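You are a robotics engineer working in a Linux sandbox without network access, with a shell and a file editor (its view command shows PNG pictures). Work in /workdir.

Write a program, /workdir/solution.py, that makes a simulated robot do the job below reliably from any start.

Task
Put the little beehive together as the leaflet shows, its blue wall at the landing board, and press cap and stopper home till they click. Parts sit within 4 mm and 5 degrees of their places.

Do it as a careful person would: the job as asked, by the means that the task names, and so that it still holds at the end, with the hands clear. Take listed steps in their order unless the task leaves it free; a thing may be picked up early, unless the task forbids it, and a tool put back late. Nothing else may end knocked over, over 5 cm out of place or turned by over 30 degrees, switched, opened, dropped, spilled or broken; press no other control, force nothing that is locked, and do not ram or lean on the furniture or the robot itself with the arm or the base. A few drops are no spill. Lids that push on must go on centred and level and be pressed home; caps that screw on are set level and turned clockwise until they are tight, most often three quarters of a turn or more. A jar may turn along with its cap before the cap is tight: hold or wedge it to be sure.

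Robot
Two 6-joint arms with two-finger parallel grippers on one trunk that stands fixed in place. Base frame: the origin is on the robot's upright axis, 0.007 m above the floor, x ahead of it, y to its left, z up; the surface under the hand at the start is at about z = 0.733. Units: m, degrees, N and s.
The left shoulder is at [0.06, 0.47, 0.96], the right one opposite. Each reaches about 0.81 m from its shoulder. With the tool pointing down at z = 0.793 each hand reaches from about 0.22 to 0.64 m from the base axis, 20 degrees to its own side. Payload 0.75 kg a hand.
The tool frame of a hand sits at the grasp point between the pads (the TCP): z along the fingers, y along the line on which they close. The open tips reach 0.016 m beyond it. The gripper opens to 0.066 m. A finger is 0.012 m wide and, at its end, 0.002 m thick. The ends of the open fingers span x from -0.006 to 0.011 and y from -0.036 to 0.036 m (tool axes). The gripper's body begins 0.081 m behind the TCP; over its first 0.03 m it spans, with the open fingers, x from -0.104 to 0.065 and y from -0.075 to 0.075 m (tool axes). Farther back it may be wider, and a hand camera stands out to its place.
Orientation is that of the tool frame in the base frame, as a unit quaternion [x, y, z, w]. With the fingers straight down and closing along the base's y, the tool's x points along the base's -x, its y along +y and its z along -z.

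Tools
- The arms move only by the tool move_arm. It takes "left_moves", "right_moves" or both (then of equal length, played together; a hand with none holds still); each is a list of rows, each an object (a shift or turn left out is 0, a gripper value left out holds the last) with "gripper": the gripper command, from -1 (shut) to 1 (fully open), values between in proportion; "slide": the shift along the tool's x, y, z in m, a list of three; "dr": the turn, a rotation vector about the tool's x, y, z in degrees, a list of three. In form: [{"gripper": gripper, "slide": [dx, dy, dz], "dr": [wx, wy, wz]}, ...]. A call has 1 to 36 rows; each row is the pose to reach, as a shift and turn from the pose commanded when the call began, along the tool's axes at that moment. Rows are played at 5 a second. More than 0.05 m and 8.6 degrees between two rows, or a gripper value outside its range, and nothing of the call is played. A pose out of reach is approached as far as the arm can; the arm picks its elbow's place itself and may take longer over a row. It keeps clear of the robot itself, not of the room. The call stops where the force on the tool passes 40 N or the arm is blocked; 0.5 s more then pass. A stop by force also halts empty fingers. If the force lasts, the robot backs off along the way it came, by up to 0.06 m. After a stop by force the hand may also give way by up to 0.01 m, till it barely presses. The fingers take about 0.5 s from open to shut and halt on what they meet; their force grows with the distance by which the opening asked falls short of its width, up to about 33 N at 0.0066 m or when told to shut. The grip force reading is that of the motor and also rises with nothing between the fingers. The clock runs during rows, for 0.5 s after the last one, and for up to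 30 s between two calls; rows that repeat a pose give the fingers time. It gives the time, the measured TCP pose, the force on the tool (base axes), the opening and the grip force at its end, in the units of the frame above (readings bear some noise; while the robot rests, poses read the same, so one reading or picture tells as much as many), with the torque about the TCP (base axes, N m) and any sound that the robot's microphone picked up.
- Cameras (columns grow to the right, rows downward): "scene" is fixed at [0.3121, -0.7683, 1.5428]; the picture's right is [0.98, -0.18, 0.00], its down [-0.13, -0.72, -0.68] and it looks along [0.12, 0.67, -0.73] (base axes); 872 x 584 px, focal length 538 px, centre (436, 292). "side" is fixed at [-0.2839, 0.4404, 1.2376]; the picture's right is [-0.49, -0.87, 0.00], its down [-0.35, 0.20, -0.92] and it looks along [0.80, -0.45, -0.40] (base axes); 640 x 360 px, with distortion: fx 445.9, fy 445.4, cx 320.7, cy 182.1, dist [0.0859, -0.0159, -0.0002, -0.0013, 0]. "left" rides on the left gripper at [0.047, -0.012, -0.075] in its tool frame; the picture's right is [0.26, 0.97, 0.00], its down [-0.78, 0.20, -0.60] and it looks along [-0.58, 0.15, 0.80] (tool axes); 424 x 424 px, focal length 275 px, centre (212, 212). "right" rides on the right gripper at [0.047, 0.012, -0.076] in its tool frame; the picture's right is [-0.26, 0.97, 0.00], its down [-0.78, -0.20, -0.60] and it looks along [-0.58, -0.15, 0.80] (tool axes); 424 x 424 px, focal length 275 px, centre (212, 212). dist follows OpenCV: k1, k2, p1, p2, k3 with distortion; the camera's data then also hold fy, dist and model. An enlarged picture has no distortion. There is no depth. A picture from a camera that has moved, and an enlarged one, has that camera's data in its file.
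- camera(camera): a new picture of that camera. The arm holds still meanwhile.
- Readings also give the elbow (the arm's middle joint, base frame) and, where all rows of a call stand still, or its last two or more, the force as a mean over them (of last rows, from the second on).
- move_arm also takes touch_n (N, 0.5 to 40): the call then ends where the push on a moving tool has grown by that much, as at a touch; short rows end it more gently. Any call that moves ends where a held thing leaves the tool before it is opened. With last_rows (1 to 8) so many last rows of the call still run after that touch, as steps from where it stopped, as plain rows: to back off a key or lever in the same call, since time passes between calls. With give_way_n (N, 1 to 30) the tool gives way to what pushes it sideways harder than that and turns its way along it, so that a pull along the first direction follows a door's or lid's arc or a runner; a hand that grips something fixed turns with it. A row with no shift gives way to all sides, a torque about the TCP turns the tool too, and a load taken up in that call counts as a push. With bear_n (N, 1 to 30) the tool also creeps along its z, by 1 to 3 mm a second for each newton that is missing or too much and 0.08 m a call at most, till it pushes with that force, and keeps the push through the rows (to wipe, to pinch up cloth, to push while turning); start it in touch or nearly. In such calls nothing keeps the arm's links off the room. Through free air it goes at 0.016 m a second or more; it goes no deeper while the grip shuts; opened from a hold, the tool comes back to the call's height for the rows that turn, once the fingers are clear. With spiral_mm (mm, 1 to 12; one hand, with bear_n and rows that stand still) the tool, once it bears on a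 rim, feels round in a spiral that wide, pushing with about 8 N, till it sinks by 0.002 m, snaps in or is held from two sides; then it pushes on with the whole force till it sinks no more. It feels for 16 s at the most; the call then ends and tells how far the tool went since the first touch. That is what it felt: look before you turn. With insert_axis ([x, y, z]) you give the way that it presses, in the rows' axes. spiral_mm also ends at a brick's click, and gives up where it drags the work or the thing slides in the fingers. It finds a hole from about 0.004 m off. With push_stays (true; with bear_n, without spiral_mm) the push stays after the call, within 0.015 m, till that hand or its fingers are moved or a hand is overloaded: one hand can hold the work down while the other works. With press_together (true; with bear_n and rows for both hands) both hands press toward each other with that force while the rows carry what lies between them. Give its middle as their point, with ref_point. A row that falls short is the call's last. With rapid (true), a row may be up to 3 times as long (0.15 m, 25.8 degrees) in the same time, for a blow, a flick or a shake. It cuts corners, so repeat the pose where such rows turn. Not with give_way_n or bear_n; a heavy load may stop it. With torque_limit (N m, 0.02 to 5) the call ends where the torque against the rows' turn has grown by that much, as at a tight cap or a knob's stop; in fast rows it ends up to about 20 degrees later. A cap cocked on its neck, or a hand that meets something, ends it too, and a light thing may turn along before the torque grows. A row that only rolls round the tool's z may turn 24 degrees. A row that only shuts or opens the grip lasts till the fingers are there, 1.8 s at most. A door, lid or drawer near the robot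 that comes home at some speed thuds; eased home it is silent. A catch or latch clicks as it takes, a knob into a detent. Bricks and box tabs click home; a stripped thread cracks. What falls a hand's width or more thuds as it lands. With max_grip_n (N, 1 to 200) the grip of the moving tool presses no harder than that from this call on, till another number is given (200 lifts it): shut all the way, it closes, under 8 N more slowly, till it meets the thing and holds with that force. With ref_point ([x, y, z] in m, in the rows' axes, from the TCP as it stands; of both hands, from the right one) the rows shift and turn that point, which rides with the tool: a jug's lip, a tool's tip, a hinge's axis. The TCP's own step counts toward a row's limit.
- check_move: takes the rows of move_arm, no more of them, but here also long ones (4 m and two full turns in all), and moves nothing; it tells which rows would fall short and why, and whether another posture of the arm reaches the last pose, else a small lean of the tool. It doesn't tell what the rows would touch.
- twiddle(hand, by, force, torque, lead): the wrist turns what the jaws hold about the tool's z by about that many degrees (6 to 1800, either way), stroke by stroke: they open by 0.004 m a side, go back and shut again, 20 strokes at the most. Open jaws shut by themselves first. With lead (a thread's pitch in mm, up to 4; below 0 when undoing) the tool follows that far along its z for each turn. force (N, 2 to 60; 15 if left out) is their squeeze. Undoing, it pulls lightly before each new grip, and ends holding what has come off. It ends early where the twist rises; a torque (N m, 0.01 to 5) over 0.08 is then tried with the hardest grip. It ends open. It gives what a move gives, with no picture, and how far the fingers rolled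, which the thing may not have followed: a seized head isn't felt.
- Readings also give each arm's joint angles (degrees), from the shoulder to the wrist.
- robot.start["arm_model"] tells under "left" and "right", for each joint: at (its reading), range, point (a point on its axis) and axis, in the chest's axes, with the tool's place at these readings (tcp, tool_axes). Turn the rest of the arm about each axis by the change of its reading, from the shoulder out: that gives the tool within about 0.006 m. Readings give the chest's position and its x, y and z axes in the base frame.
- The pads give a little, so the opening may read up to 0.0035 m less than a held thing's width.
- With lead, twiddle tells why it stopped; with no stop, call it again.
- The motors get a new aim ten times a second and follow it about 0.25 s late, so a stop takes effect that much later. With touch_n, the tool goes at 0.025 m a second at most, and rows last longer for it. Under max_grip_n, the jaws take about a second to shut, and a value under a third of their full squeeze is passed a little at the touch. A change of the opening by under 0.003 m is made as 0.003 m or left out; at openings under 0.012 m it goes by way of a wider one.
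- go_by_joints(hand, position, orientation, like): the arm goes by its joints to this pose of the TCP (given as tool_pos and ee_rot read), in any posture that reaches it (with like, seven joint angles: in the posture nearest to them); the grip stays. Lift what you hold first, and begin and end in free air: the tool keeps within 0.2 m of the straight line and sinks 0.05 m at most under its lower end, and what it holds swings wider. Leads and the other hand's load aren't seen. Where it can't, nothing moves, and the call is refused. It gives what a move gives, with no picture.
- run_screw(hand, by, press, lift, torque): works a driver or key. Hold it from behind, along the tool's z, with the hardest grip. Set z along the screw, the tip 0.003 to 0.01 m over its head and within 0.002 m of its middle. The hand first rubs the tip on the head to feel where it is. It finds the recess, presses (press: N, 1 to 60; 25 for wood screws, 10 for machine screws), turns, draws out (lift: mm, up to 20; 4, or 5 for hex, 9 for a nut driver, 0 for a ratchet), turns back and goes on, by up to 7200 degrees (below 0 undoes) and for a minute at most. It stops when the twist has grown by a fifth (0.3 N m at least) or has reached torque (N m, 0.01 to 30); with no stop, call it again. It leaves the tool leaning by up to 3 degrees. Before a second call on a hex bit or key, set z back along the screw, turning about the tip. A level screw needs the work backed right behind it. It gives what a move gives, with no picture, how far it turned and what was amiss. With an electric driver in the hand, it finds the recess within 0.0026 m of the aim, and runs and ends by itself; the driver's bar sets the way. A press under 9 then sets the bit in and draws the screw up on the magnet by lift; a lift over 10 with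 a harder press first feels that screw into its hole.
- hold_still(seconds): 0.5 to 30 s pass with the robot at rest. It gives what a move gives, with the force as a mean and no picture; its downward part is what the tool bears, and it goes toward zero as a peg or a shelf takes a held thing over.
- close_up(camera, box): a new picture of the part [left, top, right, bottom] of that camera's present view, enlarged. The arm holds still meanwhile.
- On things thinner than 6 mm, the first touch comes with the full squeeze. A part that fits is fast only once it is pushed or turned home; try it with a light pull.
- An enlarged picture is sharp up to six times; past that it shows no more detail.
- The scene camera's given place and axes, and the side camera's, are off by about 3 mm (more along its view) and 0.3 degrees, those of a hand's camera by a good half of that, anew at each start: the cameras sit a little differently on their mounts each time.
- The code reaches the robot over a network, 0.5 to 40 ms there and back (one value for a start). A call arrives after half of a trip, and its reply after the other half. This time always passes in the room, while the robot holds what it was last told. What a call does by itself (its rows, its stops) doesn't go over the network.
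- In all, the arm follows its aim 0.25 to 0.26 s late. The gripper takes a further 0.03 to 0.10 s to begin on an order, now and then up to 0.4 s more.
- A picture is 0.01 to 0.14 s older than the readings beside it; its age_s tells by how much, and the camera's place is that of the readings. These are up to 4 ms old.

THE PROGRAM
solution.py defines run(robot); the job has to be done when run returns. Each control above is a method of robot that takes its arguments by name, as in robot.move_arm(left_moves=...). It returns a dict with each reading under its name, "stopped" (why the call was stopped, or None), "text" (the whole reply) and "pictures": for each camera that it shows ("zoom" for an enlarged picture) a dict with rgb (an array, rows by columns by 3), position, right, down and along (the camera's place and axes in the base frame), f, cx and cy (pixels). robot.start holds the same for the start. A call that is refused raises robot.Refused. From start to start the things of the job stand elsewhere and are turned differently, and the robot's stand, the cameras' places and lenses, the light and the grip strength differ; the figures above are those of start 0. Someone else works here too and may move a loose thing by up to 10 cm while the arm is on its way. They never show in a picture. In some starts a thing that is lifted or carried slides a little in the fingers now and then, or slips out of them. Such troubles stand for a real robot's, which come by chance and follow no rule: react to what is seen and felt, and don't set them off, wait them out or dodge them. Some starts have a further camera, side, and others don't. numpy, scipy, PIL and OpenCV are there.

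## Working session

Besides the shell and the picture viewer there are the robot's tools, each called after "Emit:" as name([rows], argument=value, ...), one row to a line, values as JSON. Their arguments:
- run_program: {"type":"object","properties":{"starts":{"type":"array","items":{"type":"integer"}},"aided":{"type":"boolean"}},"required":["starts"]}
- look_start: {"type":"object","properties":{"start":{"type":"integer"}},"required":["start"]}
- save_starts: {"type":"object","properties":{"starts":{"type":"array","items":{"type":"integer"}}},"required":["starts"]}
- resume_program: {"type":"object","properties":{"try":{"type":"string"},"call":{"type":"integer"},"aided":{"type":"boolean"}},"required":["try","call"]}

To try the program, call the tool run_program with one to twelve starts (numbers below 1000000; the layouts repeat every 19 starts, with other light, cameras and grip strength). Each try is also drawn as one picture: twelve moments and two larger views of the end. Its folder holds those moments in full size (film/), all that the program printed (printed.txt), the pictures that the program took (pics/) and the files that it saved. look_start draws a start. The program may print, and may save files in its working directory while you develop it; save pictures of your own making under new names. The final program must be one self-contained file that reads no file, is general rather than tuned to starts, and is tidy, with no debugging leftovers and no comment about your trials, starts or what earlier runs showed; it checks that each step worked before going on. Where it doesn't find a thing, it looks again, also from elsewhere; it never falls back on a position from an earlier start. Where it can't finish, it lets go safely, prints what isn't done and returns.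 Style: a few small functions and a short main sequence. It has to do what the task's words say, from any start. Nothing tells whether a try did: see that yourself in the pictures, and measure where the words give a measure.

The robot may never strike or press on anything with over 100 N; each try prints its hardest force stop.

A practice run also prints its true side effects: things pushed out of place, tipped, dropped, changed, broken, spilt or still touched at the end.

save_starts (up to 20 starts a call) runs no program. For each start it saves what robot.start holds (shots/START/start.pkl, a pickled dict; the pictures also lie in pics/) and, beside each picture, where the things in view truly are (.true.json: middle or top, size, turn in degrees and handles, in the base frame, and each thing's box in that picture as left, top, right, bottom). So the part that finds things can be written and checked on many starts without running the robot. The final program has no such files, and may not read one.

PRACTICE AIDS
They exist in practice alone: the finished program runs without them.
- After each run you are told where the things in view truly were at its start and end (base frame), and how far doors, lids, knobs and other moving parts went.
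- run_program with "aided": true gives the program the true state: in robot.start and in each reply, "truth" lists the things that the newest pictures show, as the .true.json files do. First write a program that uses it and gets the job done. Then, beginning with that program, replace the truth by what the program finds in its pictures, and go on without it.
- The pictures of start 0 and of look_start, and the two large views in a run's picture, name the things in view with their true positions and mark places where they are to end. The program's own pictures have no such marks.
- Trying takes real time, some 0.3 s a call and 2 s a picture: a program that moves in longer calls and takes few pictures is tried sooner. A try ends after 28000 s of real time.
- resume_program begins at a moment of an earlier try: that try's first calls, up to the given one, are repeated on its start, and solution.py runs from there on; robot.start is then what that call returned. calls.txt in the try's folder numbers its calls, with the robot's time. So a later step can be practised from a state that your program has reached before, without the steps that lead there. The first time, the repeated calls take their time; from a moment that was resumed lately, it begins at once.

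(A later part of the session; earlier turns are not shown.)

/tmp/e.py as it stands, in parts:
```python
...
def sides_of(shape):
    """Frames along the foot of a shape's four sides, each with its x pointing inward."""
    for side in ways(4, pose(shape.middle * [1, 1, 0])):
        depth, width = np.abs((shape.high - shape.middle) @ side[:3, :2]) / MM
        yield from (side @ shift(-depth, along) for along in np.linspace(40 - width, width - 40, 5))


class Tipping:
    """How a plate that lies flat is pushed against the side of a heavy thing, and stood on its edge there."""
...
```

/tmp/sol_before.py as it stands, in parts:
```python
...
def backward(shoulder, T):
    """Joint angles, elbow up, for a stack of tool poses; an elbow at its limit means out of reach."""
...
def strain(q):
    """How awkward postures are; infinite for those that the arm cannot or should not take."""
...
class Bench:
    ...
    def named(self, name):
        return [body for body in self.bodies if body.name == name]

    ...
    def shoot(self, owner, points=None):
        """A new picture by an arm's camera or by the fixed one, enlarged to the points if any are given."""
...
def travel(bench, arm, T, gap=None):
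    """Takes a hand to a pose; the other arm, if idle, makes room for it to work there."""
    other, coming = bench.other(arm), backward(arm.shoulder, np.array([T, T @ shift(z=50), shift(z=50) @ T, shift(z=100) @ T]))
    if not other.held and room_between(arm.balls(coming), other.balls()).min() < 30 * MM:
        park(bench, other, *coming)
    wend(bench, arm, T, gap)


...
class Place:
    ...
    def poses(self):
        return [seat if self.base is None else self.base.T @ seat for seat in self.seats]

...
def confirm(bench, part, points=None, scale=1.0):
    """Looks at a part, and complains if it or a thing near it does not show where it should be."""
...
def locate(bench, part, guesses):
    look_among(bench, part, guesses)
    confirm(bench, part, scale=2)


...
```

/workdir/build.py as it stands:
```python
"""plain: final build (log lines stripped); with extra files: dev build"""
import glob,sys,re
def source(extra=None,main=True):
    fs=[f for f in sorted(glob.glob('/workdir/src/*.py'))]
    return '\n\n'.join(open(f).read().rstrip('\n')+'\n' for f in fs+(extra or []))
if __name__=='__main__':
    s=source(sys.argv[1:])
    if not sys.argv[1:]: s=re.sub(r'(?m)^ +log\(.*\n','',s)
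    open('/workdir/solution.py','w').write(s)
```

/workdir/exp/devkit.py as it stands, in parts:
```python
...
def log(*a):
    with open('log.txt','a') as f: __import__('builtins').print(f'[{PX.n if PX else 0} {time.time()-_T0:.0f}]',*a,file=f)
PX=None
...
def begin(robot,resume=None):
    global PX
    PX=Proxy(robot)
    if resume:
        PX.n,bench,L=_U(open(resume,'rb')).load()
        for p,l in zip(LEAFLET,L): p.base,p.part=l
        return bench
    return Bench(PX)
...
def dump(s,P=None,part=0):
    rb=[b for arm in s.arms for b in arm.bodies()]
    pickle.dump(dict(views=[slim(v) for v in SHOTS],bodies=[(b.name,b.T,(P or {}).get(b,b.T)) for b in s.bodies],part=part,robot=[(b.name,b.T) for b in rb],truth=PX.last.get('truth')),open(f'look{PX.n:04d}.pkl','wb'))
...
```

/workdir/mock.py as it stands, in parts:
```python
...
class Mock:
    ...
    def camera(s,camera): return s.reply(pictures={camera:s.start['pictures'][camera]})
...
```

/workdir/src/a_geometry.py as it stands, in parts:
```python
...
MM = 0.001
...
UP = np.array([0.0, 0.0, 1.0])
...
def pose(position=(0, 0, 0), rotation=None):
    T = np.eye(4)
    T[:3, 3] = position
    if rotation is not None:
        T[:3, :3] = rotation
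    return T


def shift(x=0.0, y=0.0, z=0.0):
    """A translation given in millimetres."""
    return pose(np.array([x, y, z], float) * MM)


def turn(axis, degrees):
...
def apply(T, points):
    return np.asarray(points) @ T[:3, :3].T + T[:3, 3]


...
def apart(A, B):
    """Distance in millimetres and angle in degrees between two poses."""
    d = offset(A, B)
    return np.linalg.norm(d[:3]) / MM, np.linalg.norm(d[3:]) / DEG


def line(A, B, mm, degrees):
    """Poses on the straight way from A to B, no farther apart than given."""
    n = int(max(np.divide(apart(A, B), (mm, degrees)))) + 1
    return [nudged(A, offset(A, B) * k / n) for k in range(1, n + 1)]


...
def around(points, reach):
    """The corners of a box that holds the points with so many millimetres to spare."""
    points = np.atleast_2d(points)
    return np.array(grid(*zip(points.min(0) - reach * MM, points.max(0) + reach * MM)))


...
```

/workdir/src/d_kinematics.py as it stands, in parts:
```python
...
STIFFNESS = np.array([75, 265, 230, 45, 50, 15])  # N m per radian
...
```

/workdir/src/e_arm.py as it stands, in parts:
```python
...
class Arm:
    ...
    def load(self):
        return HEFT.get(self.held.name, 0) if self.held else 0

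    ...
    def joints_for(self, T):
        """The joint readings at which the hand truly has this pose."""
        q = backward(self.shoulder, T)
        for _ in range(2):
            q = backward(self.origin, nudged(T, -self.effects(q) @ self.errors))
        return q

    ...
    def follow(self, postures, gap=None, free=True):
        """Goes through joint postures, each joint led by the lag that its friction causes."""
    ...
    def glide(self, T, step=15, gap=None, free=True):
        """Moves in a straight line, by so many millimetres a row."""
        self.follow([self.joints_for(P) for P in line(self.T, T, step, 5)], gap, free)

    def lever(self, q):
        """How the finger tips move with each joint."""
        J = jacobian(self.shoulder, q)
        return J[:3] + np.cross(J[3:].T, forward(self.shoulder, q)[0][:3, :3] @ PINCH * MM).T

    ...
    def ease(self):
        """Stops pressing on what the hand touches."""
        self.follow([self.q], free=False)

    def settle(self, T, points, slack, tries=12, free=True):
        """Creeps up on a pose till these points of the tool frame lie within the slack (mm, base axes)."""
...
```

```bash
cd /workdir; for d in runs/050_*; do echo $d; grep -E "TIPPED|PRINT|TOUCH_TOP|CRASH|hauled|Error" $d/log.txt | cut -c1-190; done
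```

```text
runs/050_start0
[118 105] PRINT HELD 0 end wall
[142 140]    hauled [ 0.4 -3.5  0. ] read [9.  5.8 0.7] gap 0.0 short [-0.6 -0.6 -1.8  0.2  0.2  0.1]
[153 149]    TIPPED 1 wall rack [35.9  4.3  0.2  0.1 -0.2  0. ] lean [ 0.5  0.  -0.9] x [ 0.2 -1.   0.1]
[162 162]    hauled [ 0.  -0.  -3.5] read [-10.2   1.    1.4] gap 0.0 short [ 2.5 -2.1  6.3 -0.4 -0.9  0.3]
[174 173]    TIPPED 16 wall rack [  1.6 100.8 -99.8 -89.4 -11.6  -0.3] lean [ 0.3  0.  -0.9] x [ 0.5 -0.8  0.2]
[181 184]    hauled [ 0.  -0.  -3.5] read [-6.4 -0.2  1.6] gap 0.0 short [ 3.  -3.5  7.8 -0.6 -0.5  0.3]
[192 192]    TIPPED 16 wall rack [  1.5 100.7 -99.5 -89.2 -11.6  -0.3] lean [ 0.3  0.  -0.9] x [-0.1 -1.  -0.1]
[202 204]    hauled [ 0.  -0.  -3.5] read [-6.6  0.6  1.3] gap 0.0 short [ 4.  -1.   5.8 -0.3 -0.8 -0.2]
[214 216]    TIPPED 16 wall rack [  1.7 100.8 -99.7 -89.4 -11.6  -0.3] lean [ 0.3  0.  -0.9] x [-0.1 -1.  -0.1]
[222 227]    hauled [ 0.  -0.  -3.5] read [-8.2  0.1  0.4] gap 0.0 short [ 3.1 -2.4  6.  -0.2 -0.8 -0.5]
[234 238]    TIPPED 16 wall rack [  1.4 101.4 -99.4 -89.2 -11.6  -0.2] lean [ 0.5  0.  -0.9] x [ 0.2 -1.   0.1]
[236 239] PRINT no grasp
[247 253]    hauled [ 0.  -0.  -3.5] read [-8.   0.5  0.6] gap 0.0 short [ 1.2 -1.1  5.7 -0.  -0.8  0.2]
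[258 262]    TIPPED 16 wall rack [  1.3 101.8 -99.5 -89.  -11.6  -0.3] lean [ 0.3 -0.1 -0.9] x [-0.4 -0.9 -0.1]
[266 274]    hauled [ 0.  -0.  -3.5] read [-1.1  0.2  1.8] gap 0.0 short [ 0.3  0.2  6.4 -0.3 -0.4 -0.2]
[277 281]    TIPPED 16 wall rack [  1.6 100.8 -99.6 -89.2 -11.6  -0.2] lean [ 0.3  0.  -0.9] x [ 0.2 -1.   0.1]
[284 295]    hauled [ 0.  -0.  -3.5] read [-6.7 -0.1  0.9] gap 0.0 short [ 5.   0.3  6.7 -0.3 -0.8  0.3]
[295 304]    TIPPED 16 wall rack [12.2 -6.1  0.2  3.8  0.4 -0.2] lean [ 0.3 -0.1 -0.9] x [-0.1 -1.   0.1]
[316 318] PRINT HELD 1 end wall
[330 339] TOUCH_TOP end wall [-0.1 -0.2 -1. ]
[340 350]    hauled [-2.6 -1.2 -9.4] read [7.6 3.1 4.6] gap 0.0 short [ 0.9 -0.1  0.3  0.4  0.1 -0.1]
[358 369]    hauled [ 0.5 -3.5  0. ] read [-4.9  4.3  1.5] gap 0.0 short [-0.5 -0.7 -2.1  0.2  0.1 -0.8]
[371 378] PRINT the end wall is another way round
[376 384] TOUCH_TOP end wall [-0.1 -0.1 -1. ]
[385 392]    hauled [-2.8 -0.2 -9.4] read [5.1 0.1 0.5] gap 0.0 short [ 3.1  1.6  2.8  0.1 -0.8  0.3]
[398 400] PRINT the end wall is another way round
[410 416]    hauled [ 0.  -0.  -3.5] read [-3.5  0.   1.7] gap 0.0 short [-0.5 -2.7  2.6 -0.5  0.1  0.4]
[421 423]    TIPPED 16 frame rack [ 13.1  51.  -49.8 -89.  -15.2  -0.8] lean [ 0.3 -0.1 -0.9] x [-0.5 -0.9 -0.1]
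[421 425] TOUCH_TOP end wall [-0.1 -0.2 -1. ]
[431 433]    hauled [-2.8  0.6 -9.4] read [7.7 0.6 4.8] gap 0.0 short [ 1.6  1.8 -0.1  0.  -0.1  0.6]
[450 454]    hauled [ 0.  -0.  -3.5] read [-0.5  0.4 -4.5] gap 0.0 short [ 0.6 -3.4  0.  -0.2  0.1 -0.1]
[461 461]    TIPPED 16 frame rack [ -9.7  48.1 -49.3 -88.7 -15.1  -0.8] lean [ 0.5  0.  -0.9] x [-0.1 -1.  -0.1]
[469 474]    hauled [ 0.  -0.  -3.5] read [-4.1  0.2  1.7] gap 0.0 short [-1.  -3.6  1.1 -0.4  0.1 -0.4]
[480 481]    TIPPED 16 frame rack [  7.   52.8 -49.5 -88.7 -15.2  -0.7] lean [ 0.3 -0.1 -0.9] x [-0.2 -1.   0.1]
[488 493]    hauled [ 0.  -0.  -3.5] read [-3.6  1.1 -0.5] gap 0.0 short [-0.5 -2.   1.2 -0.7 -0.  -0. ]
[499 500]    TIPPED 16 frame rack [-10.2  49.2 -49.3 -88.6 -15.2  -0.8] lean [ 0.3  0.  -0.9] x [-0.2 -1.  -0.1]
[501 502] PRINT no grasp
[513 516]    hauled [ 0.  -0.  -3.5] read [-4.6  0.2  1. ] gap 0.0 short [ 0.6 -3.   0.2 -0.3  0.1  0.1]
[524 525]    TIPPED 16 frame rack [ -2.2  50.4 -49.1 -88.9 -14.8  -0.2] lean [ 0.3  0.  -0.9] x [-0.2 -1.  -0.1]
[531 536]    hauled [ 0.  -0.  -3.5] read [-1.8  1.4  1.1] gap 0.0 short [-1.7 -4.   1.7 -0.1  0.3 -0.1]
[542 544]    TIPPED 16 frame rack [-10.9  50.1 -49.6 -88.7 -15.4  -0.8] lean [ 0.3  0.  -0.9] x [-0.2 -1.  -0.1]
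[549 556]    hauled [ 0.  -0.  -3.5] read [-0.3  1.1  0.4] gap 0.0 short [-1.6 -3.1  2.3 -0.5  0.2 -0.4]
[560 565]    TIPPED 16 frame rack [ -3.4  48.6 -49.4 -88.8 -15.2  -0.2] lean [ 0.5  0.  -0.9] x [ 0.2 -1.   0.1]
[569 578]    hauled [ 0.  -0.  -3.5] read [-2.1  0.7 -0.3] gap 0.0 short [-1.3 -3.6  1.8 -0.7  0.4 -0.4]
[580 586]    TIPPED 16 frame rack [ -3.5  50.2 -49.3 -88.7 -15.5  -0.2] lean [ 0.3 -0.1 -0.9] x [-0.5 -0.9 -0.1]
[591 601]    hauled [ 0.  -0.  -3.5] read [-4.5 -1.1 -0.9] gap 0.0 short [-1.6 -4.6  1.8 -0.7  0.  -0.1]
[602 610]    TIPPED 16 frame rack [-12.   47.1 -49.3 -88.7 -15.8  -0.5] lean [ 0.5 -0.2 -0.9] x [0.5 0.9 0.1]
[604 611] PRINT no grasp
runs/050_start1
[126 111] PRINT HELD 0 end wall
[144 141] TOUCH_TOP end wall [ 0.  0. -1.]
[154 152]    hauled [ 0.   2.8 -9.4] read [-4.4 -3.4  1.8] gap 0.0 short [ 4.9 -1.2  5.8  0.3 -0.5 -0.2]
[165 166] TOUCH_TOP end wall [ 0.  0. -1.]
[174 176]    hauled [ 0.9  2.7 -9.4] read [-5.5 -4.3  1.3] gap 0.0 short [ 3.5 -0.9  5.4  0.3 -0.4 -0. ]
[185 191] TOUCH_TOP end wall [ 0.  0. -1.]
[194 200]    hauled [ 0.9  2.7 -9.4] read [-5.2 -3.2  1.9] gap 0.0 short [ 3.   0.1  6.5  0.3 -0.1 -0.6]
[205 211] TOUCH_TOP end wall [ 0.  0. -1.]
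[214 221]    hauled [ 2.7  1.  -9.4] read [-7.8 -1.8 15.3] gap 0.0 short [-0.1 -1.2 -0.5  0.   0.2 -0.3]
[232 242]    hauled [ 1.2 -3.3  0. ] read [ 4.5  9.5 -0.1] gap 0.0 short [-0.1 -1.6 -2.   0.2  0.4 -0.2]
[246 254]    TIPPED 1 wall rack [ 4.8  1.4  1.  -0.1  0.9 -4.3] lean [ 0.3  0.1 -0.9] x [ 0.3 -0.9  0.1]
[248 255] PRINT no grasp
[259 269]    hauled [ 0.  -0.  -3.5] read [ 7.2  3.3 -2.3] gap 0.0 short [ 2.2  0.5  2.8 -0.2 -0.3  0.3]
[273 279]    TIPPED 16 wall rack [ -39.2   93.6 -102.6  -85.3  -31.     2.1] lean [ 0.2 -0.  -1. ] x [-0.3 -0.9 -0. ]
[280 290]    hauled [ 0.  -0.  -3.5] read [ 8.7  5.5 -2.3] gap 0.0 short [ 1.5 -0.6  1.2 -0.2 -0.1  0.3]
[294 302]    TIPPED 16 wall rack [-38.   95.2 -99.  -84.2 -31.6  -0.1] lean [ 0.3  0.1 -0.9] x [ 0.  -1.  -0.1]
[301 313]    hauled [ 0.  -0.  -3.5] read [ 8.2  5.  -1.3] gap 0.0 short [ 0.8 -1.5  1.4 -0.6 -0.3  0.1]
[315 323]    TIPPED 16 wall rack [-39.3  93.2 -99.3 -84.5 -31.5   0.2] lean [ 0.5 -0.1 -0.9] x [-0.  -1.   0.1]
[322 333]    hauled [ 0.  -0.  -3.5] read [ 8.9  6.2 -2.1] gap 0.0 short [ 0.8 -0.7  1.5 -0.2 -0.1  0.4]
[336 344]    TIPPED 16 wall rack [-39.1  93.5 -99.2 -84.2 -32.   -0.2] lean [ 0.5 -0.1 -0.9] x [-0.  -1.   0.1]
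[343 355]    hauled [ 0.  -0.  -3.5] read [ 8.2  4.3 -2. ] gap 0.0 short [ 1.1 -0.5  1.8 -0.2 -0.2  0.3]
[358 367]    TIPPED 16 wall rack [-36.9  93.5 -99.3 -84.3 -31.6   0.1] lean [ 0.5  0.1 -0.9] x [ 0.3 -0.9  0.1]
[362 370] PRINT no grasp
[373 384]    hauled [ 0.  -0.  -3.5] read [ 8.1  4.6 -2.3] gap 0.0 short [ 0.6  0.   2.1 -0.2 -0.1 -0.3]
[387 395]    TIPPED 16 wall rack [-37.9  93.2 -99.6 -84.3 -31.9  -0.2] lean [ 0.5 -0.1 -0.9] x [-0.  -1.   0.1]
[397 407]    hauled [ 0.  -0.  -3.5] read [ 9.1  5.7 -2.7] gap 0.0 short [ 0.7 -1.1  1.1 -0.5 -0.2  0.3]
[411 418]    TIPPED 16 wall rack [-36.   93.5 -99.4 -84.8 -30.4   0.1] lean [ 0.5 -0.1 -0.9] x [-0.3 -0.9 -0.1]
[422 432]    hauled [ 0.  -0.  -3.5] read [ 5.2  2.7 -2.4] gap 0.0 short [ 1.1  0.   3.1 -0.2 -0.3  0.3]
[437 445]    TIPPED 16 wall rack [-38.1  92.9 -99.2 -84.2 -31.9   0.1] lean [ 0.3  0.1 -0.9] x [ 0.6 -0.8  0.2]
[445 457]    hauled [ 0.  -0.  -3.5] read [ 6.3  3.  -2.3] gap 0.0 short [ 0.3  0.5  0.9 -0.1  0.1  0.5]
[459 469]    TIPPED 16 wall rack [-37.9  93.  -99.2 -84.3 -32.1   0.1] lean [ 0.3  0.1 -0.9] x [ 0.3 -0.9  0.1]
[468 482]    hauled [ 0.  -0.  -3.5] read [ 8.8  4.6 -1.9] gap 0.0 short [0.6 0.4 1.3 0.2 0.  0.4]
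[483 496]    TIPPED 16 wall rack [-38.1  93.9 -99.5 -84.4 -31.9   0.8] lean [ 0.3 -0.1 -0.9] x [-0.3 -0.9 -0.1]
[487 498] PRINT no grasp
[502 516]    hauled [ 0.  -0.  -3.5] read [ 8.8  4.2 -1.8] gap 0.0 short [ 1.1 -1.8  1.2 -0.4 -0.1  0. ]
[517 530]    TIPPED 16 wall rack [-39.2  94.5 -99.5 -84.4 -32.5  -2.1] lean [ 0.3 -0.1 -0.9] x [0.3 0.9 0.1]
[528 544]    hauled [ 0.  -0.  -3.5] read [ 6.1  3.2 -3.5] gap 0.0 short [ 2.8 -1.8  2.6 -0.3 -0.6  0.3]
[542 556]    TIPPED 16 wall rack [-42.3  92.7 -99.3 -83.5 -33.    1.8] lean [ 0.3  0.2 -0.9] x [ 0.6 -0.8  0.1]
[549 568]    hauled [ 0.  -0.  -3.5] read [ 8.   4.7 -2.5] gap 0.0 short [ 0.7 -0.4  4.4 -0.1  0.   0.2]
[563 579]    TIPPED 16 wall rack [-36.8  92.4 -99.3 -84.2 -32.   -0.9] lean [ 0.5 -0.1 -0.9] x [-0.3 -0.9 -0.1]
[578 597]    hauled [ 0.  -0.  -3.5] read [ 3.9  2.  -3.2] gap 0.0 short [ 0.8  0.2  1.9 -0.3 -0.1  0. ]
[593 611]    TIPPED 16 wall rack [-37.1  92.8 -99.3 -83.5 -33.9  -0.1] lean [ 0.5  0.1 -0.9] x [0.  1.  0.1]
[604 626]    hauled [ 0.  -0.  -3.5] read [ 7.5  3.4 -1.7] gap 0.0 short [ 2.  -1.5  4.2 -0.2 -0.5  0.5]
[620 638] PRINT the end wall is not where it was
runs/050_start2
[104 100]    hauled [-5.6 -0.2 -0. ] read [11.1  5.8 -3.8] gap 9.2 short [ 2.5 -0.6 -4.8 -0.   0.2 -1.5]
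[113 125]    hauled [-5.2  1.3 -0.3] read [12.7  4.3 -1.4] gap 8.8 short [-1.2  0.8 -1.3  0.1  0.1  0.4]
[154 171] PRINT HELD 0 end wall
[173 199] TOUCH_TOP end wall [ 0.  0. -1.]
[183 211]    hauled [ 2.7 -1.  -9.4] read [-10.3   8.6  11.4] gap 0.0 short [ 1.5  5.1 -0.   0.5  0.2  0.7]
[203 232]    hauled [0.8 3.4 0. ] read [ 6.8 -9.3 -2.9] gap 0.0 short [ -9.1 -11.6  -2.1  -0.7   0.3  -1.4]
[219 242] PRINT the end wall is not where it was
[229 253] PRINT no grasp
[234 256] PRINT no grasp
[239 260] PRINT no grasp
runs/050_start9
[90 86] PRINT the fingers do not get round the end wall
[117 116]    hauled [-5.7 -1.4 -0.7] read [11.9 -2.4 -2.3] gap 9.299999999999999 short [ 3.3  1.6 -7.5  0.2 -0.4 -0.1]
[187 192]    hauled [ 5.5  2.5 -0.8] read [-10.6 -11.6   1.9] gap 9.9 short [-7.6  3.4  4.3 -0.3 -0.   0.1]
[221 243]    hauled [ 2.2  4.2 -1.4] read [ 13.6 -15.1  -2.6] gap 9.299999999999999 short [-2.2 -4.7 -0.3 -0.5 -0.2 -1.8]
[230 258]    hauled [-3.   3.8 -0.6] read [ 13.4 -10.5  -1. ] gap 9.0 short [ 6.   5.1 -3.2  0.2 -0.2  1. ]
[238 275]    hauled [-0.1  4.5 -1. ] read [10.5 -9.1 -3.7] gap 9.0 short [-3.2 -3.5  1.  -0.   0.2 -0.3]
[246 291]    hauled [ 0.5  4.5 -0.9] read [-14.4   2.7   0.7] gap 9.0 short [-1.5 -4.9 -0.9 -0.1 -0.1  0.2]
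[254 308]    hauled [ 0.8  4.6 -0.8] read [-16.2   1.5   1.3] gap 9.0 short [-0.5  1.  -1.  -0.2  0.1 -1. ]
[295 352] PRINT HELD 0 end wall
[308 372] TOUCH_TOP end wall [ 0.  0. -1.]
[317 382]    hauled [ 1.4 -2.5 -9.4] read [-6.1  8.1 15.3] gap 0.0 short [-3.5 -5.8  0.3  0.1  0.  -0.8]
[336 400]    hauled [-0.7 -3.4  0. ] read [-5.4  3.5  3.4] gap 0.0 short [-2.9 -0.4 -2.8  0.5 -0.2 -0.8]
[347 408]    TIPPED 1 frame rack [25.6 -5.8  0.8  0.1 -0.4  0.5] lean [ 0.3 -0.1 -0.9] x [-0.5 -0.9 -0.1]
[354 419]    hauled [-0.  -0.  -3.5] read [-5.7  2.7  0.2] gap 0.0 short [ 1.9 -6.6  8.3 -1.2 -0.8  0.4]
[365 427]    TIPPED 16 frame rack [  3.1  50.3 -48.2 -88.3  17.   -0.6] lean [ 0.3  0.1 -0.9] x [ 0.5 -0.9  0.1]
[374 439]    hauled [-0.  -0.  -3.5] read [-6.9  3.3  1.1] gap 0.0 short [ 1.5 -3.1  6.6 -0.4 -0.6 -0.3]
[385 448]    TIPPED 16 frame rack [ 11.1  49.3 -48.3 -88.4  17.1  -0.3] lean [ 0.3 -0.1 -0.9] x [-0.2 -1.   0.1]
[393 459]    hauled [-0.  -0.  -3.5] read [-6.   3.4  1.2] gap 0.0 short [-0.2 -3.8  5.8 -0.6 -0.7 -0.3]
[404 469]    TIPPED 16 frame rack [ 10.8  48.7 -48.3 -88.3  17.2  -0.2] lean [ 0.3 -0.1 -0.9] x [-0.2 -1.   0.1]
[408 471] PRINT no grasp
[418 484]    hauled [-0.  -0.  -3.5] read [-5.2  2.1  1. ] gap 0.0 short [ 3.5 -4.9  7.3 -0.9 -0.6  0.2]
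[429 492]    TIPPED 16 frame rack [ 19.6  46.6 -48.6 -88.5  17.4   0. ] lean [ 0.3  0.  -0.9] x [ 0.2 -1.   0.1]
[440 504]    hauled [-0.  -0.  -3.5] read [-6.2  2.7  0. ] gap 0.0 short [-0.3 -4.1  4.6 -0.5 -0.5  0. ]
[451 514]    TIPPED 16 frame rack [ 10.9  48.1 -49.  -88.   17.4   0.1] lean [ 0.5  0.  -0.9] x [ 0.2 -1.   0.1]
[458 525]    hauled [-0.  -0.  -3.5] read [-3.4  1.8  1.8] gap 0.0 short [ 1.6 -7.1  8.  -0.6 -0.8 -0.2]
[469 533]    TIPPED 16 frame rack [ 19.7  47.3 -48.7 -88.4  17.4   0. ] lean [ 0.3  0.  -0.9] x [ 0.2 -1.   0.1]
[476 544]    hauled [-0.  -0.  -3.5] read [-6.1  2.7  0.4] gap 0.0 short [ 3.4 -3.6  5.4 -0.8 -0.4  0.4]
[488 555]    TIPPED 16 frame rack [ 11.   48.1 -48.3 -88.3  17.4  -0.1] lean [ 0.3  0.1 -0.9] x [ 0.5 -0.9  0.1]
[496 567]    hauled [-0.  -0.  -3.5] read [-5.7  3.1  1.6] gap 0.0 short [-0.2 -5.1  4.1 -0.5 -0.7 -0.1]
[507 577]    TIPPED 16 frame rack [ 11.   48.9 -48.3 -88.5  17.3  -0.3] lean [ 0.3 -0.1 -0.9] x [-0.5 -0.9 -0.1]
[511 579] PRINT no grasp
[525 593]    hauled [-0.  -0.  -3.5] read [-6.9  2.5  0.6] gap 0.0 short [ 2.  -3.7  7.4 -0.8 -0.8 -0.2]
[536 603]    TIPPED 16 frame rack [ 19.5  46.3 -47.7 -88.3  17.   -0.5] lean [ 0.3  0.  -0.9] x [ 0.2 -1.   0.1]
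[543 614]    hauled [-0.  -0.  -3.5] read [-4.2  2.7  1.2] gap 0.0 short [ 1.1 -4.5  7.7 -0.7 -0.5 -0.2]
[554 625]    TIPPED 16 frame rack [ 11.3  49.5 -48.1 -89.2  17.5  -0.2] lean [ 0.3  0.1 -0.9] x [ 0.2 -1.  -0.1]
[562 637]    hauled [-0.  -0.  -3.5] read [-3.9  2.8  0.3] gap 0.0 short [-2.7 -3.5  4.  -0.7  0.   0. ]
[573 645]    TIPPED 16 frame rack [ 11.2  48.1 -48.5 -88.3  17.2  -0.2] lean [ 0.3  0.1 -0.9] x [ 0.2 -1.  -0.1]
[580 657]    hauled [-0.  -0.  -3.5] read [-8.1  2.5  1.3] gap 0.0 short [-0.4 -2.8  7.1 -0.7 -0.4 -0. ]
[591 667]    TIPPED 16 frame rack [  2.7  51.4 -48.4 -88.3  17.3  -0. ] lean [ 0.3 -0.1 -0.9] x [ 0.2 -1.   0.2]
[598 678]    hauled [-0.  -0.  -3.5] read [-6.2  3.7  0.6] gap 0.0 short [-1.1 -4.1  5.7 -0.8 -0.4 -0.2]
[609 688]    TIPPED 16 frame rack [  3.1  51.1 -47.9 -88.4  17.3  -0.3] lean [ 0.3 -0.1 -0.9] x [-0.2 -1.   0.1]
[613 690] PRINT no grasp
[627 705]    hauled [-0.  -0.  -3.5] read [-4.4  1.5  1.7] gap 0.0 short [ 0.6 -3.5  7.3 -0.4 -0.5  0.1]
[638 716]    TIPPED 16 frame rack [ 28.7  44.6 -48.3 -88.5  17.5  -0.3] lean [ 0.5  0.  -0.9] x [-0.1 -1.  -0.1]
[646 728]    hauled [-0.  -0.  -3.5] read [-2.3  0.3  1. ] gap 0.0 short [ 2.2 -4.7  9.1 -0.8 -0.8 -0.2]
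[657 740]    TIPPED 16 frame rack [ 19.8  46.2 -48.3 -88.5  17.6  -0.1] lean [ 0.3  0.  -0.9] x [-0.1 -1.  -0.1]
[666 753]    hauled [-0.  -0.  -3.5] read [-4.6  3.2  1. ] gap 0.0 short [ 0.4 -4.4  5.4 -0.4 -0.4 -0.1]
[677 760]    TIPPED 16 frame rack [ 28.7  44.8 -49.  -88.4  17.7   0.1] lean [ 0.3  0.  -0.9] x [-0.4 -0.9 -0.2]
[684 772]    hauled [-0.  -0.  -3.5] read [-4.9  3.5  2. ] gap 0.0 short [ 3.8 -3.7  7.9 -0.7 -0.8  0.4]
[695 782]    TIPPED 16 frame rack [ 11.2  48.6 -48.2 -88.5  17.4  -0.1] lean [ 0.3  0.1 -0.9] x [ 0.5 -0.9  0.1]
[706 800]    hauled [-0.  -0.  -3.5] read [-5.8  2.7  1.6] gap 0.0 short [ 1.9 -5.6  8.7 -1.  -0.8  0.1]
[717 809]    TIPPED 16 frame rack [  2.1  49.8 -48.2 -88.5  17.5  -0.3] lean [ 0.5  0.  -0.9] x [-0.1 -1.  -0.1]
[721 812] PRINT no grasp
```

```bash
cd /workdir; grep SNAP runs/050_start0/log.txt | head -4; cat > exp/tip.py <<'E'
import glob
def run(robot):
    bench=begin(robot,sorted(glob.glob('/workdir/runs/050_start0/snap*'))[2])
    part=[b for b in bench.named('end wall') if not b.base][0]; stop=bench.named('wall rack')[0]; arm=bench.arms[0]
    side=min(sides_of(stop.shape),key=lambda s:apart(Tipping(part,stop,s).poses[0],part.T)[0])
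    ims=[]
    for name,lean,roll,gap,tip,F in (('back',20,90,0,(3,0,15),3.5),('pad',25,90,36,None,3.5),('-x',25,0,0,(1,0,15),3.5),('back',20,90,0,(3,0,15),7),('pad',40,90,36,None,7),('+x',20,180,0,(5,0,15),5)):
      try:
        plan=Tipping(part,stop,side)
        R=(plan.rims[0]@turn('y',180-lean)@turn('z',roll))[:3,:3]
        if roll==90 and not np.isfinite(strain(backward(arm.shoulder,pose(plan.behind,R)))): R=R@turn('z',180)[:3,:3]
        if tip is None: tip=(3,-np.sign(R[:,1]@plan.rims[0,:3,0])*(gap/2+1),15)
        tip=np.array(tip,float); at=lambda p:pose(p,R)@shift(*-tip)
        travel(bench,arm,at(plan.behind+.025*UP),gap); confirm(bench,part,scale=2); plan=Tipping(part,stop,side)
        arm.glide(at(plan.behind),6,free=False); arm.settle(at(plan.behind),[tip*MM],(3,3,1),4,free=False)
        last=arm.T; row=[]
        for ks in ([0],[1],[2,3],[4,5,6],[7,8,9],[8,7,6,5,4,3,2,1,0]):
            Q=[]
            for k in ks:
                for T in line(last,at(plan.rims[k,:3,3]),4,3): q=arm.joints_for(T); Q.append(q+F*plan.rims[k,:3,0]@arm.lever(q)/STIFFNESS)
                last=T
            arm.follow(Q,free=False)
            z=bench.shoot(bench,around(plan.rims[2,:3,3],45)); h=bench.shoot(arm)
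            row.append(np.vstack([cv2.resize(z.rgb[:,144:728],(260,260),interpolation=cv2.INTER_AREA),cv2.resize(h.rgb,(260,260),interpolation=cv2.INTER_AREA)]))
            t=[(x['tilt'],x['centre'][2]) for x in PX.camera(camera='scene')['truth'] if x['name']=='end wall']
            log('VAR',name,F,6*k,'tip off',(apply(arm.T,tip*MM)-plan.rims[k,:3,3])@plan.rims[k,:3,:3]*1e3,t)
        ims.append(np.hstack(row[:5])); arm.ease(); arm.glide(at(plan.behind+.025*UP)); locate(bench,part,[plan.poses[0]])
      except Trouble as e: log('VAR',name,e)
    pickle.dump(ims,open('ims.pkl','wb'))
E
python3 build.py exp/devkit.py exp/tip.py
```

```text
[95 88] SNAP GRAB call 95 clock 60.4
[135 129] SNAP GRAB call 135 clock 95.6
[240 241] SNAP GRAB call 240 clock 271.1
[330 337] SNAP GRAB call 330 clock 399.7
```

Emit:
resume_program(try="050_start0", call=240, aided=true)

```text
start 0: the program ran to its end; ended at 445 s after 240 calls; force stops 0; side effects: none; picture: runs/051_start0/film.png
truly, at the start (base frame, m): hive floor middle [0.588, -0.032, 0.8], turned -81.0 degrees; blue front wall middle [0.584, 0.266, 0.791], turned -83.0 degrees; white back wall middle [0.634, 0.272, 0.791], turned -83.0 degrees; end wall middle [0.539, 0.26, 0.791], turned -83.0 degrees; end wall middle [0.497, 0.255, 0.791], turned -83.0 degrees; yellow entrance slide middle [0.432, -0.069, 0.752], turned -85.0 degrees; green vent slide middle [0.382, -0.2, 0.736], turned 178.0 degrees; comb frame middle [0.338, 0.377, 0.781], turned -81.0 degrees; comb frame middle [0.345, 0.334, 0.781], turned -81.0 degrees; comb frame middle [0.352, 0.29, 0.781], turned -81.0 degrees; comb frame middle [0.358, 0.247, 0.781], turned -81.0 degrees; black feeder middle [0.366, 0.2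, 0.781], turned -81.0 degrees; sugar slab middle [0.373, 0.155, 0.777], turned -81.0 degrees; crown board middle [0.467, -0.388, 0.744], turned -94.0 degrees; queen cage middle [0.439, 0.104, 0.768], turned 11.0 degrees; hive roof middle [0.695, -0.36, 0.767], turned -91.0 degrees
truly, at the end (base frame, m): hive floor middle [0.588, -0.032, 0.8], turned -81.0 degrees; blue front wall middle [0.584, 0.237, 0.791], turned -84.0 degrees; white back wall middle [0.634, 0.243, 0.791], turned -84.0 degrees; end wall middle [0.538, 0.233, 0.791], turned -84.0 degrees; end wall middle [0.617, 0.398, 0.738], turned 6.0 degrees; yellow entrance slide middle [0.432, -0.069, 0.752], turned -85.0 degrees; green vent slide middle [0.382, -0.2, 0.736], turned 178.0 degrees; comb frame middle [0.338, 0.377, 0.781], turned -81.0 degrees; comb frame middle [0.345, 0.334, 0.781], turned -81.0 degrees; comb frame middle [0.352, 0.29, 0.781], turned -81.0 degrees; comb frame middle [0.358, 0.247, 0.781], turned -81.0 degrees; black feeder middle [0.366, 0.2, 0.781], turned -81.0 degrees; sugar slab middle [0.373, 0.155, 0.777], turned -81.0 degrees; crown board middle [0.467, -0.388, 0.744], turned -94.0 degrees; queen cage middle [0.439, 0.104, 0.768], turned 11.0 degrees; hive roof middle [0.695, -0.36, 0.767], turned -91.0 degrees
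```

```bash
cd /workdir && grep VAR runs/051_start0/log.txt | cut -c1-150; python3 -c "
import pickle,numpy as np
from PIL import Image
I=pickle.load(open('runs/051_start0/ims.pkl','rb')); Image.fromarray(np.vstack(I[:2])).save('v/a.jpg')"
```

```text
[252 143] VAR back 3.5 0 tip off [ 0.5 -0.6 -2.8] [(0, 0.791), (91, 0.739)]
[256 146] VAR back 3.5 6 tip off [ 1.6 -1.9 -2.4] [(0, 0.791), (98, 0.745)]
[260 149] VAR back 3.5 18 tip off [ 3.4 -2.   0.2] [(0, 0.791), (111, 0.756)]
[264 152] VAR back 3.5 36 tip off [ 6.6 -3.3 -0. ] [(0, 0.791), (129, 0.769)]
[268 156] VAR back 3.5 54 tip off [ 7.7 -3.7  1.5] [(0, 0.791), (148, 0.779)]
[272 163] VAR back 3.5 0 tip off [5.8 0.1 2.5] [(0, 0.791), (94, 0.742)]
[291 173] VAR pad 3.5 0 tip off [ 2.9 -1.6  0.9] [(0, 0.791), (92, 0.739)]
[295 175] VAR pad 3.5 6 tip off [ 3.  -2.5 -1. ] [(0, 0.791), (97, 0.744)]
[299 178] VAR pad 3.5 18 tip off [ 3.3 -0.9  1.5] [(0, 0.791), (108, 0.753)]
[303 180] VAR pad 3.5 36 tip off [11.  -4.8  3.9] [(0, 0.791), (90, 0.738)]
[307 182] VAR pad 3.5 54 tip off [ 8.3 -5.5  3.1] [(0, 0.791), (90, 0.738)]
[311 186] VAR pad 3.5 0 tip off [17.5 -1.5  5.9] [(0, 0.791), (90, 0.738)]
[332 202] VAR -x 3.5 0 tip off [ 0.9 -0.4 -0.5] [(0, 0.791), (90, 0.738)]
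[336 204] VAR -x 3.5 6 tip off [14.3 -3.3  0.1] [(0, 0.791), (90, 0.738)]
[340 206] VAR -x 3.5 18 tip off [14.  -2.5  2.2] [(0, 0.791), (90, 0.738)]
[344 209] VAR -x 3.5 36 tip off [12.5 -3.7  3.5] [(0, 0.791), (90, 0.738)]
[348 211] VAR -x 3.5 54 tip off [10.5 -4.4  3. ] [(0, 0.791), (90, 0.738)]
[352 216] VAR -x 3.5 0 tip off [16.8 -1.1  9.3] [(0, 0.791), (90, 0.738)]
[372 230] VAR back 7 0 tip off [13.5 -1.7  0.7] [(0, 0.791), (90, 0.738)]
[376 233] VAR back 7 6 tip off [14.  -3.7 -0.5] [(0, 0.791), (94, 0.742)]
[380 236] VAR back 7 18 tip off [29.5 -8.   5.8] [(0, 0.791), (90, 0.738)]
[384 238] VAR back 7 36 tip off [22.4 -7.7 10.3] [(0, 0.791), (90, 0.738)]
[388 241] VAR back 7 54 tip off [16.1 -9.1  6.1] [(0, 0.791), (90, 0.738)]
[392 245] VAR back 7 0 tip off [32.  -5.   6.6] [(0, 0.791), (90, 0.738)]
[411 256] VAR pad 7 0 tip off [17.3  0.8  2.2] [(0, 0.791), (90, 0.738)]
[415 258] VAR pad 7 6 tip off [30.2 -4.3  3.5] [(0, 0.791), (90, 0.738)]
[419 260] VAR pad 7 18 tip off [25.2 -4.5  7. ] [(0, 0.791), (90, 0.738)]
[423 263] VAR pad 7 36 tip off [20.3 -6.9  8.9] [(0, 0.791), (90, 0.738)]
[427 265] VAR pad 7 54 tip off [14.6 -6.8  6.9] [(0, 0.791), (90, 0.738)]
[431 270] VAR pad 7 0 tip off [30.8 -4.9  6.7] [(0, 0.791), (90, 0.738)]
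[451 284] VAR +x 5 0 tip off [15.6 -1.6  2.3] [(0, 0.791), (90, 0.738)]
[455 286] VAR +x 5 6 tip off [22.8 -3.3  2.1] [(0, 0.791), (90, 0.738)]
[459 288] VAR +x 5 18 tip off [18.4 -2.   7.9] [(0, 0.791), (90, 0.738)]
[463 290] VAR +x 5 36 tip off [16.5 -4.3  7.4] [(0, 0.791), (90, 0.738)]
[467 293] VAR +x 5 54 tip off [10.7 -4.3  6. ] [(0, 0.791), (90, 0.738)]
[471 297] VAR +x 5 0 tip off [23.1 -1.6  6.9] [(0, 0.791), (90, 0.738)]
```

View /workdir/v/a.jpg

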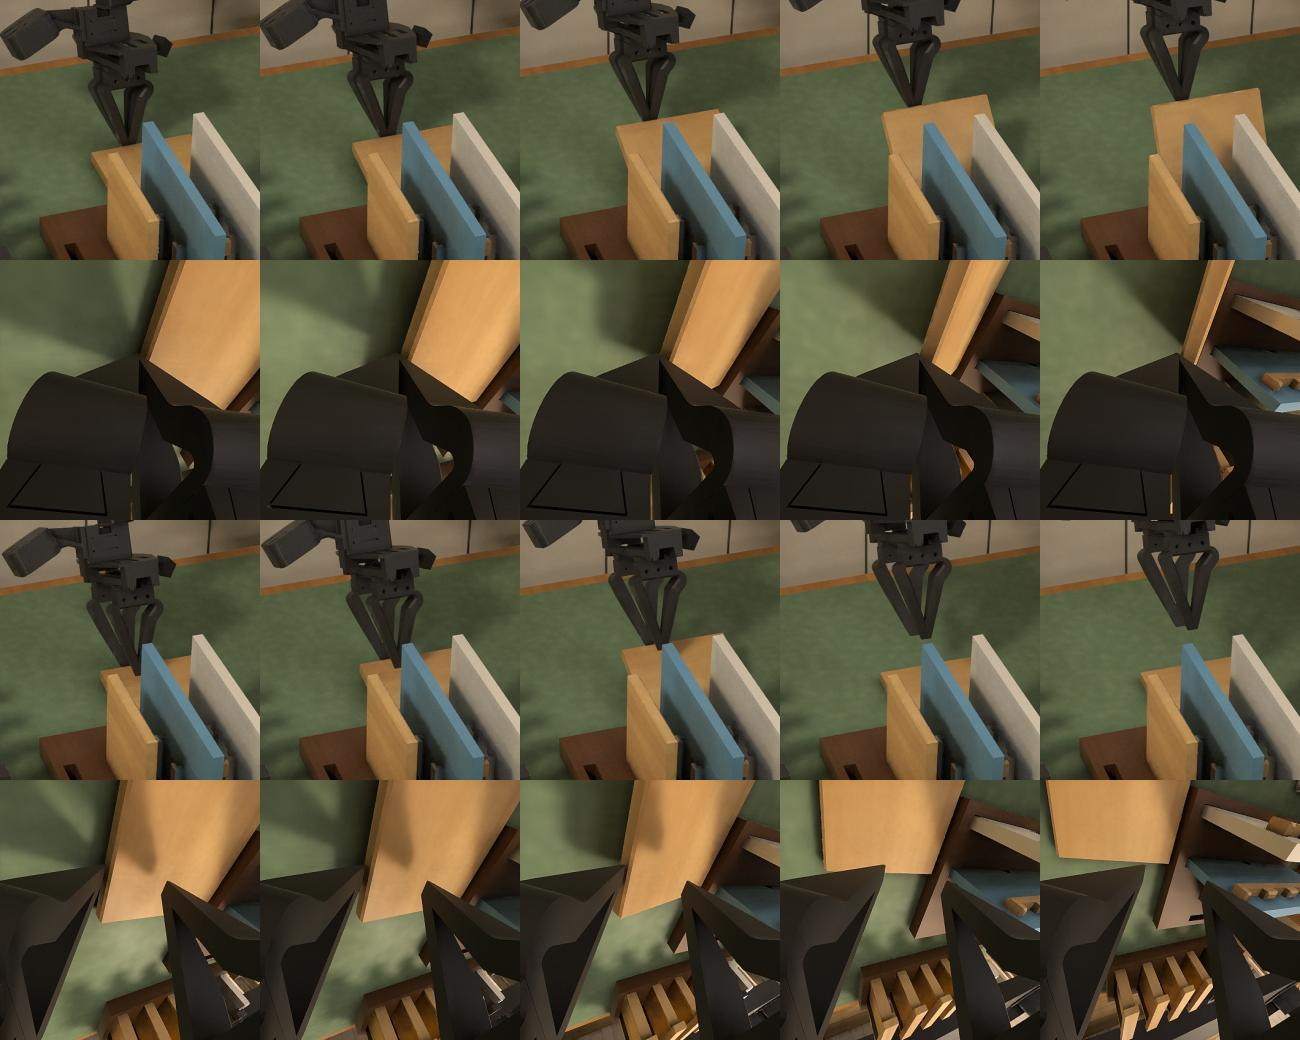

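```bash
cd /workdir && ls src exp old && wc -l src/*.py
```

```text
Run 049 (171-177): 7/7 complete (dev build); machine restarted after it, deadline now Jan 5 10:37
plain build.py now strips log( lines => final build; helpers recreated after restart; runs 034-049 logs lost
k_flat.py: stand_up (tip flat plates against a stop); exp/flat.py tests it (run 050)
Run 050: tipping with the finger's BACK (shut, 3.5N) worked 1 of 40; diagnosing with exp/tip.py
exp:
col2.py
collect.py
corner.py
devkit.py
drag.py
drops.py
flat.py
fric.py
go.py
obl.py
obl2.py
rk.py
show.py
sing.py
sk.py
sv.py
tip.py

old:
src_ctx10a
src_ctx11a
src_ctx12a
src_ctx13a
src_ctx14a
src_ctx15a
src_ctx16a
src_ctx16b
src_ctx7a
src_ctx8a
src_ctx9a
sv
t1.py
t10.py
t11.py
t12.py
t13.py
t14.py
t2.py
t3.py
t4.py
t5.py
t6.py
t7.py
t8.py
t9.py

src:
a_geometry.py
b_parts.py
c_vision.py
d_kinematics.py
e_arm.py
f_bench.py
g_ways.py
h_finding.py
i_grasps.py
j_handling.py
k_dragging.py
k_flat.py
l_main.py
   189 src/a_geometry.py
   123 src/b_parts.py
   226 src/c_vision.py
   139 src/d_kinematics.py
   226 src/e_arm.py
   239 src/f_bench.py
    81 src/g_ways.py
   374 src/h_finding.py
   247 src/i_grasps.py
   288 src/j_handling.py
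   475 src/k_dragging.py
   122 src/k_flat.py
    82 src/l_main.py
  2811 total
```

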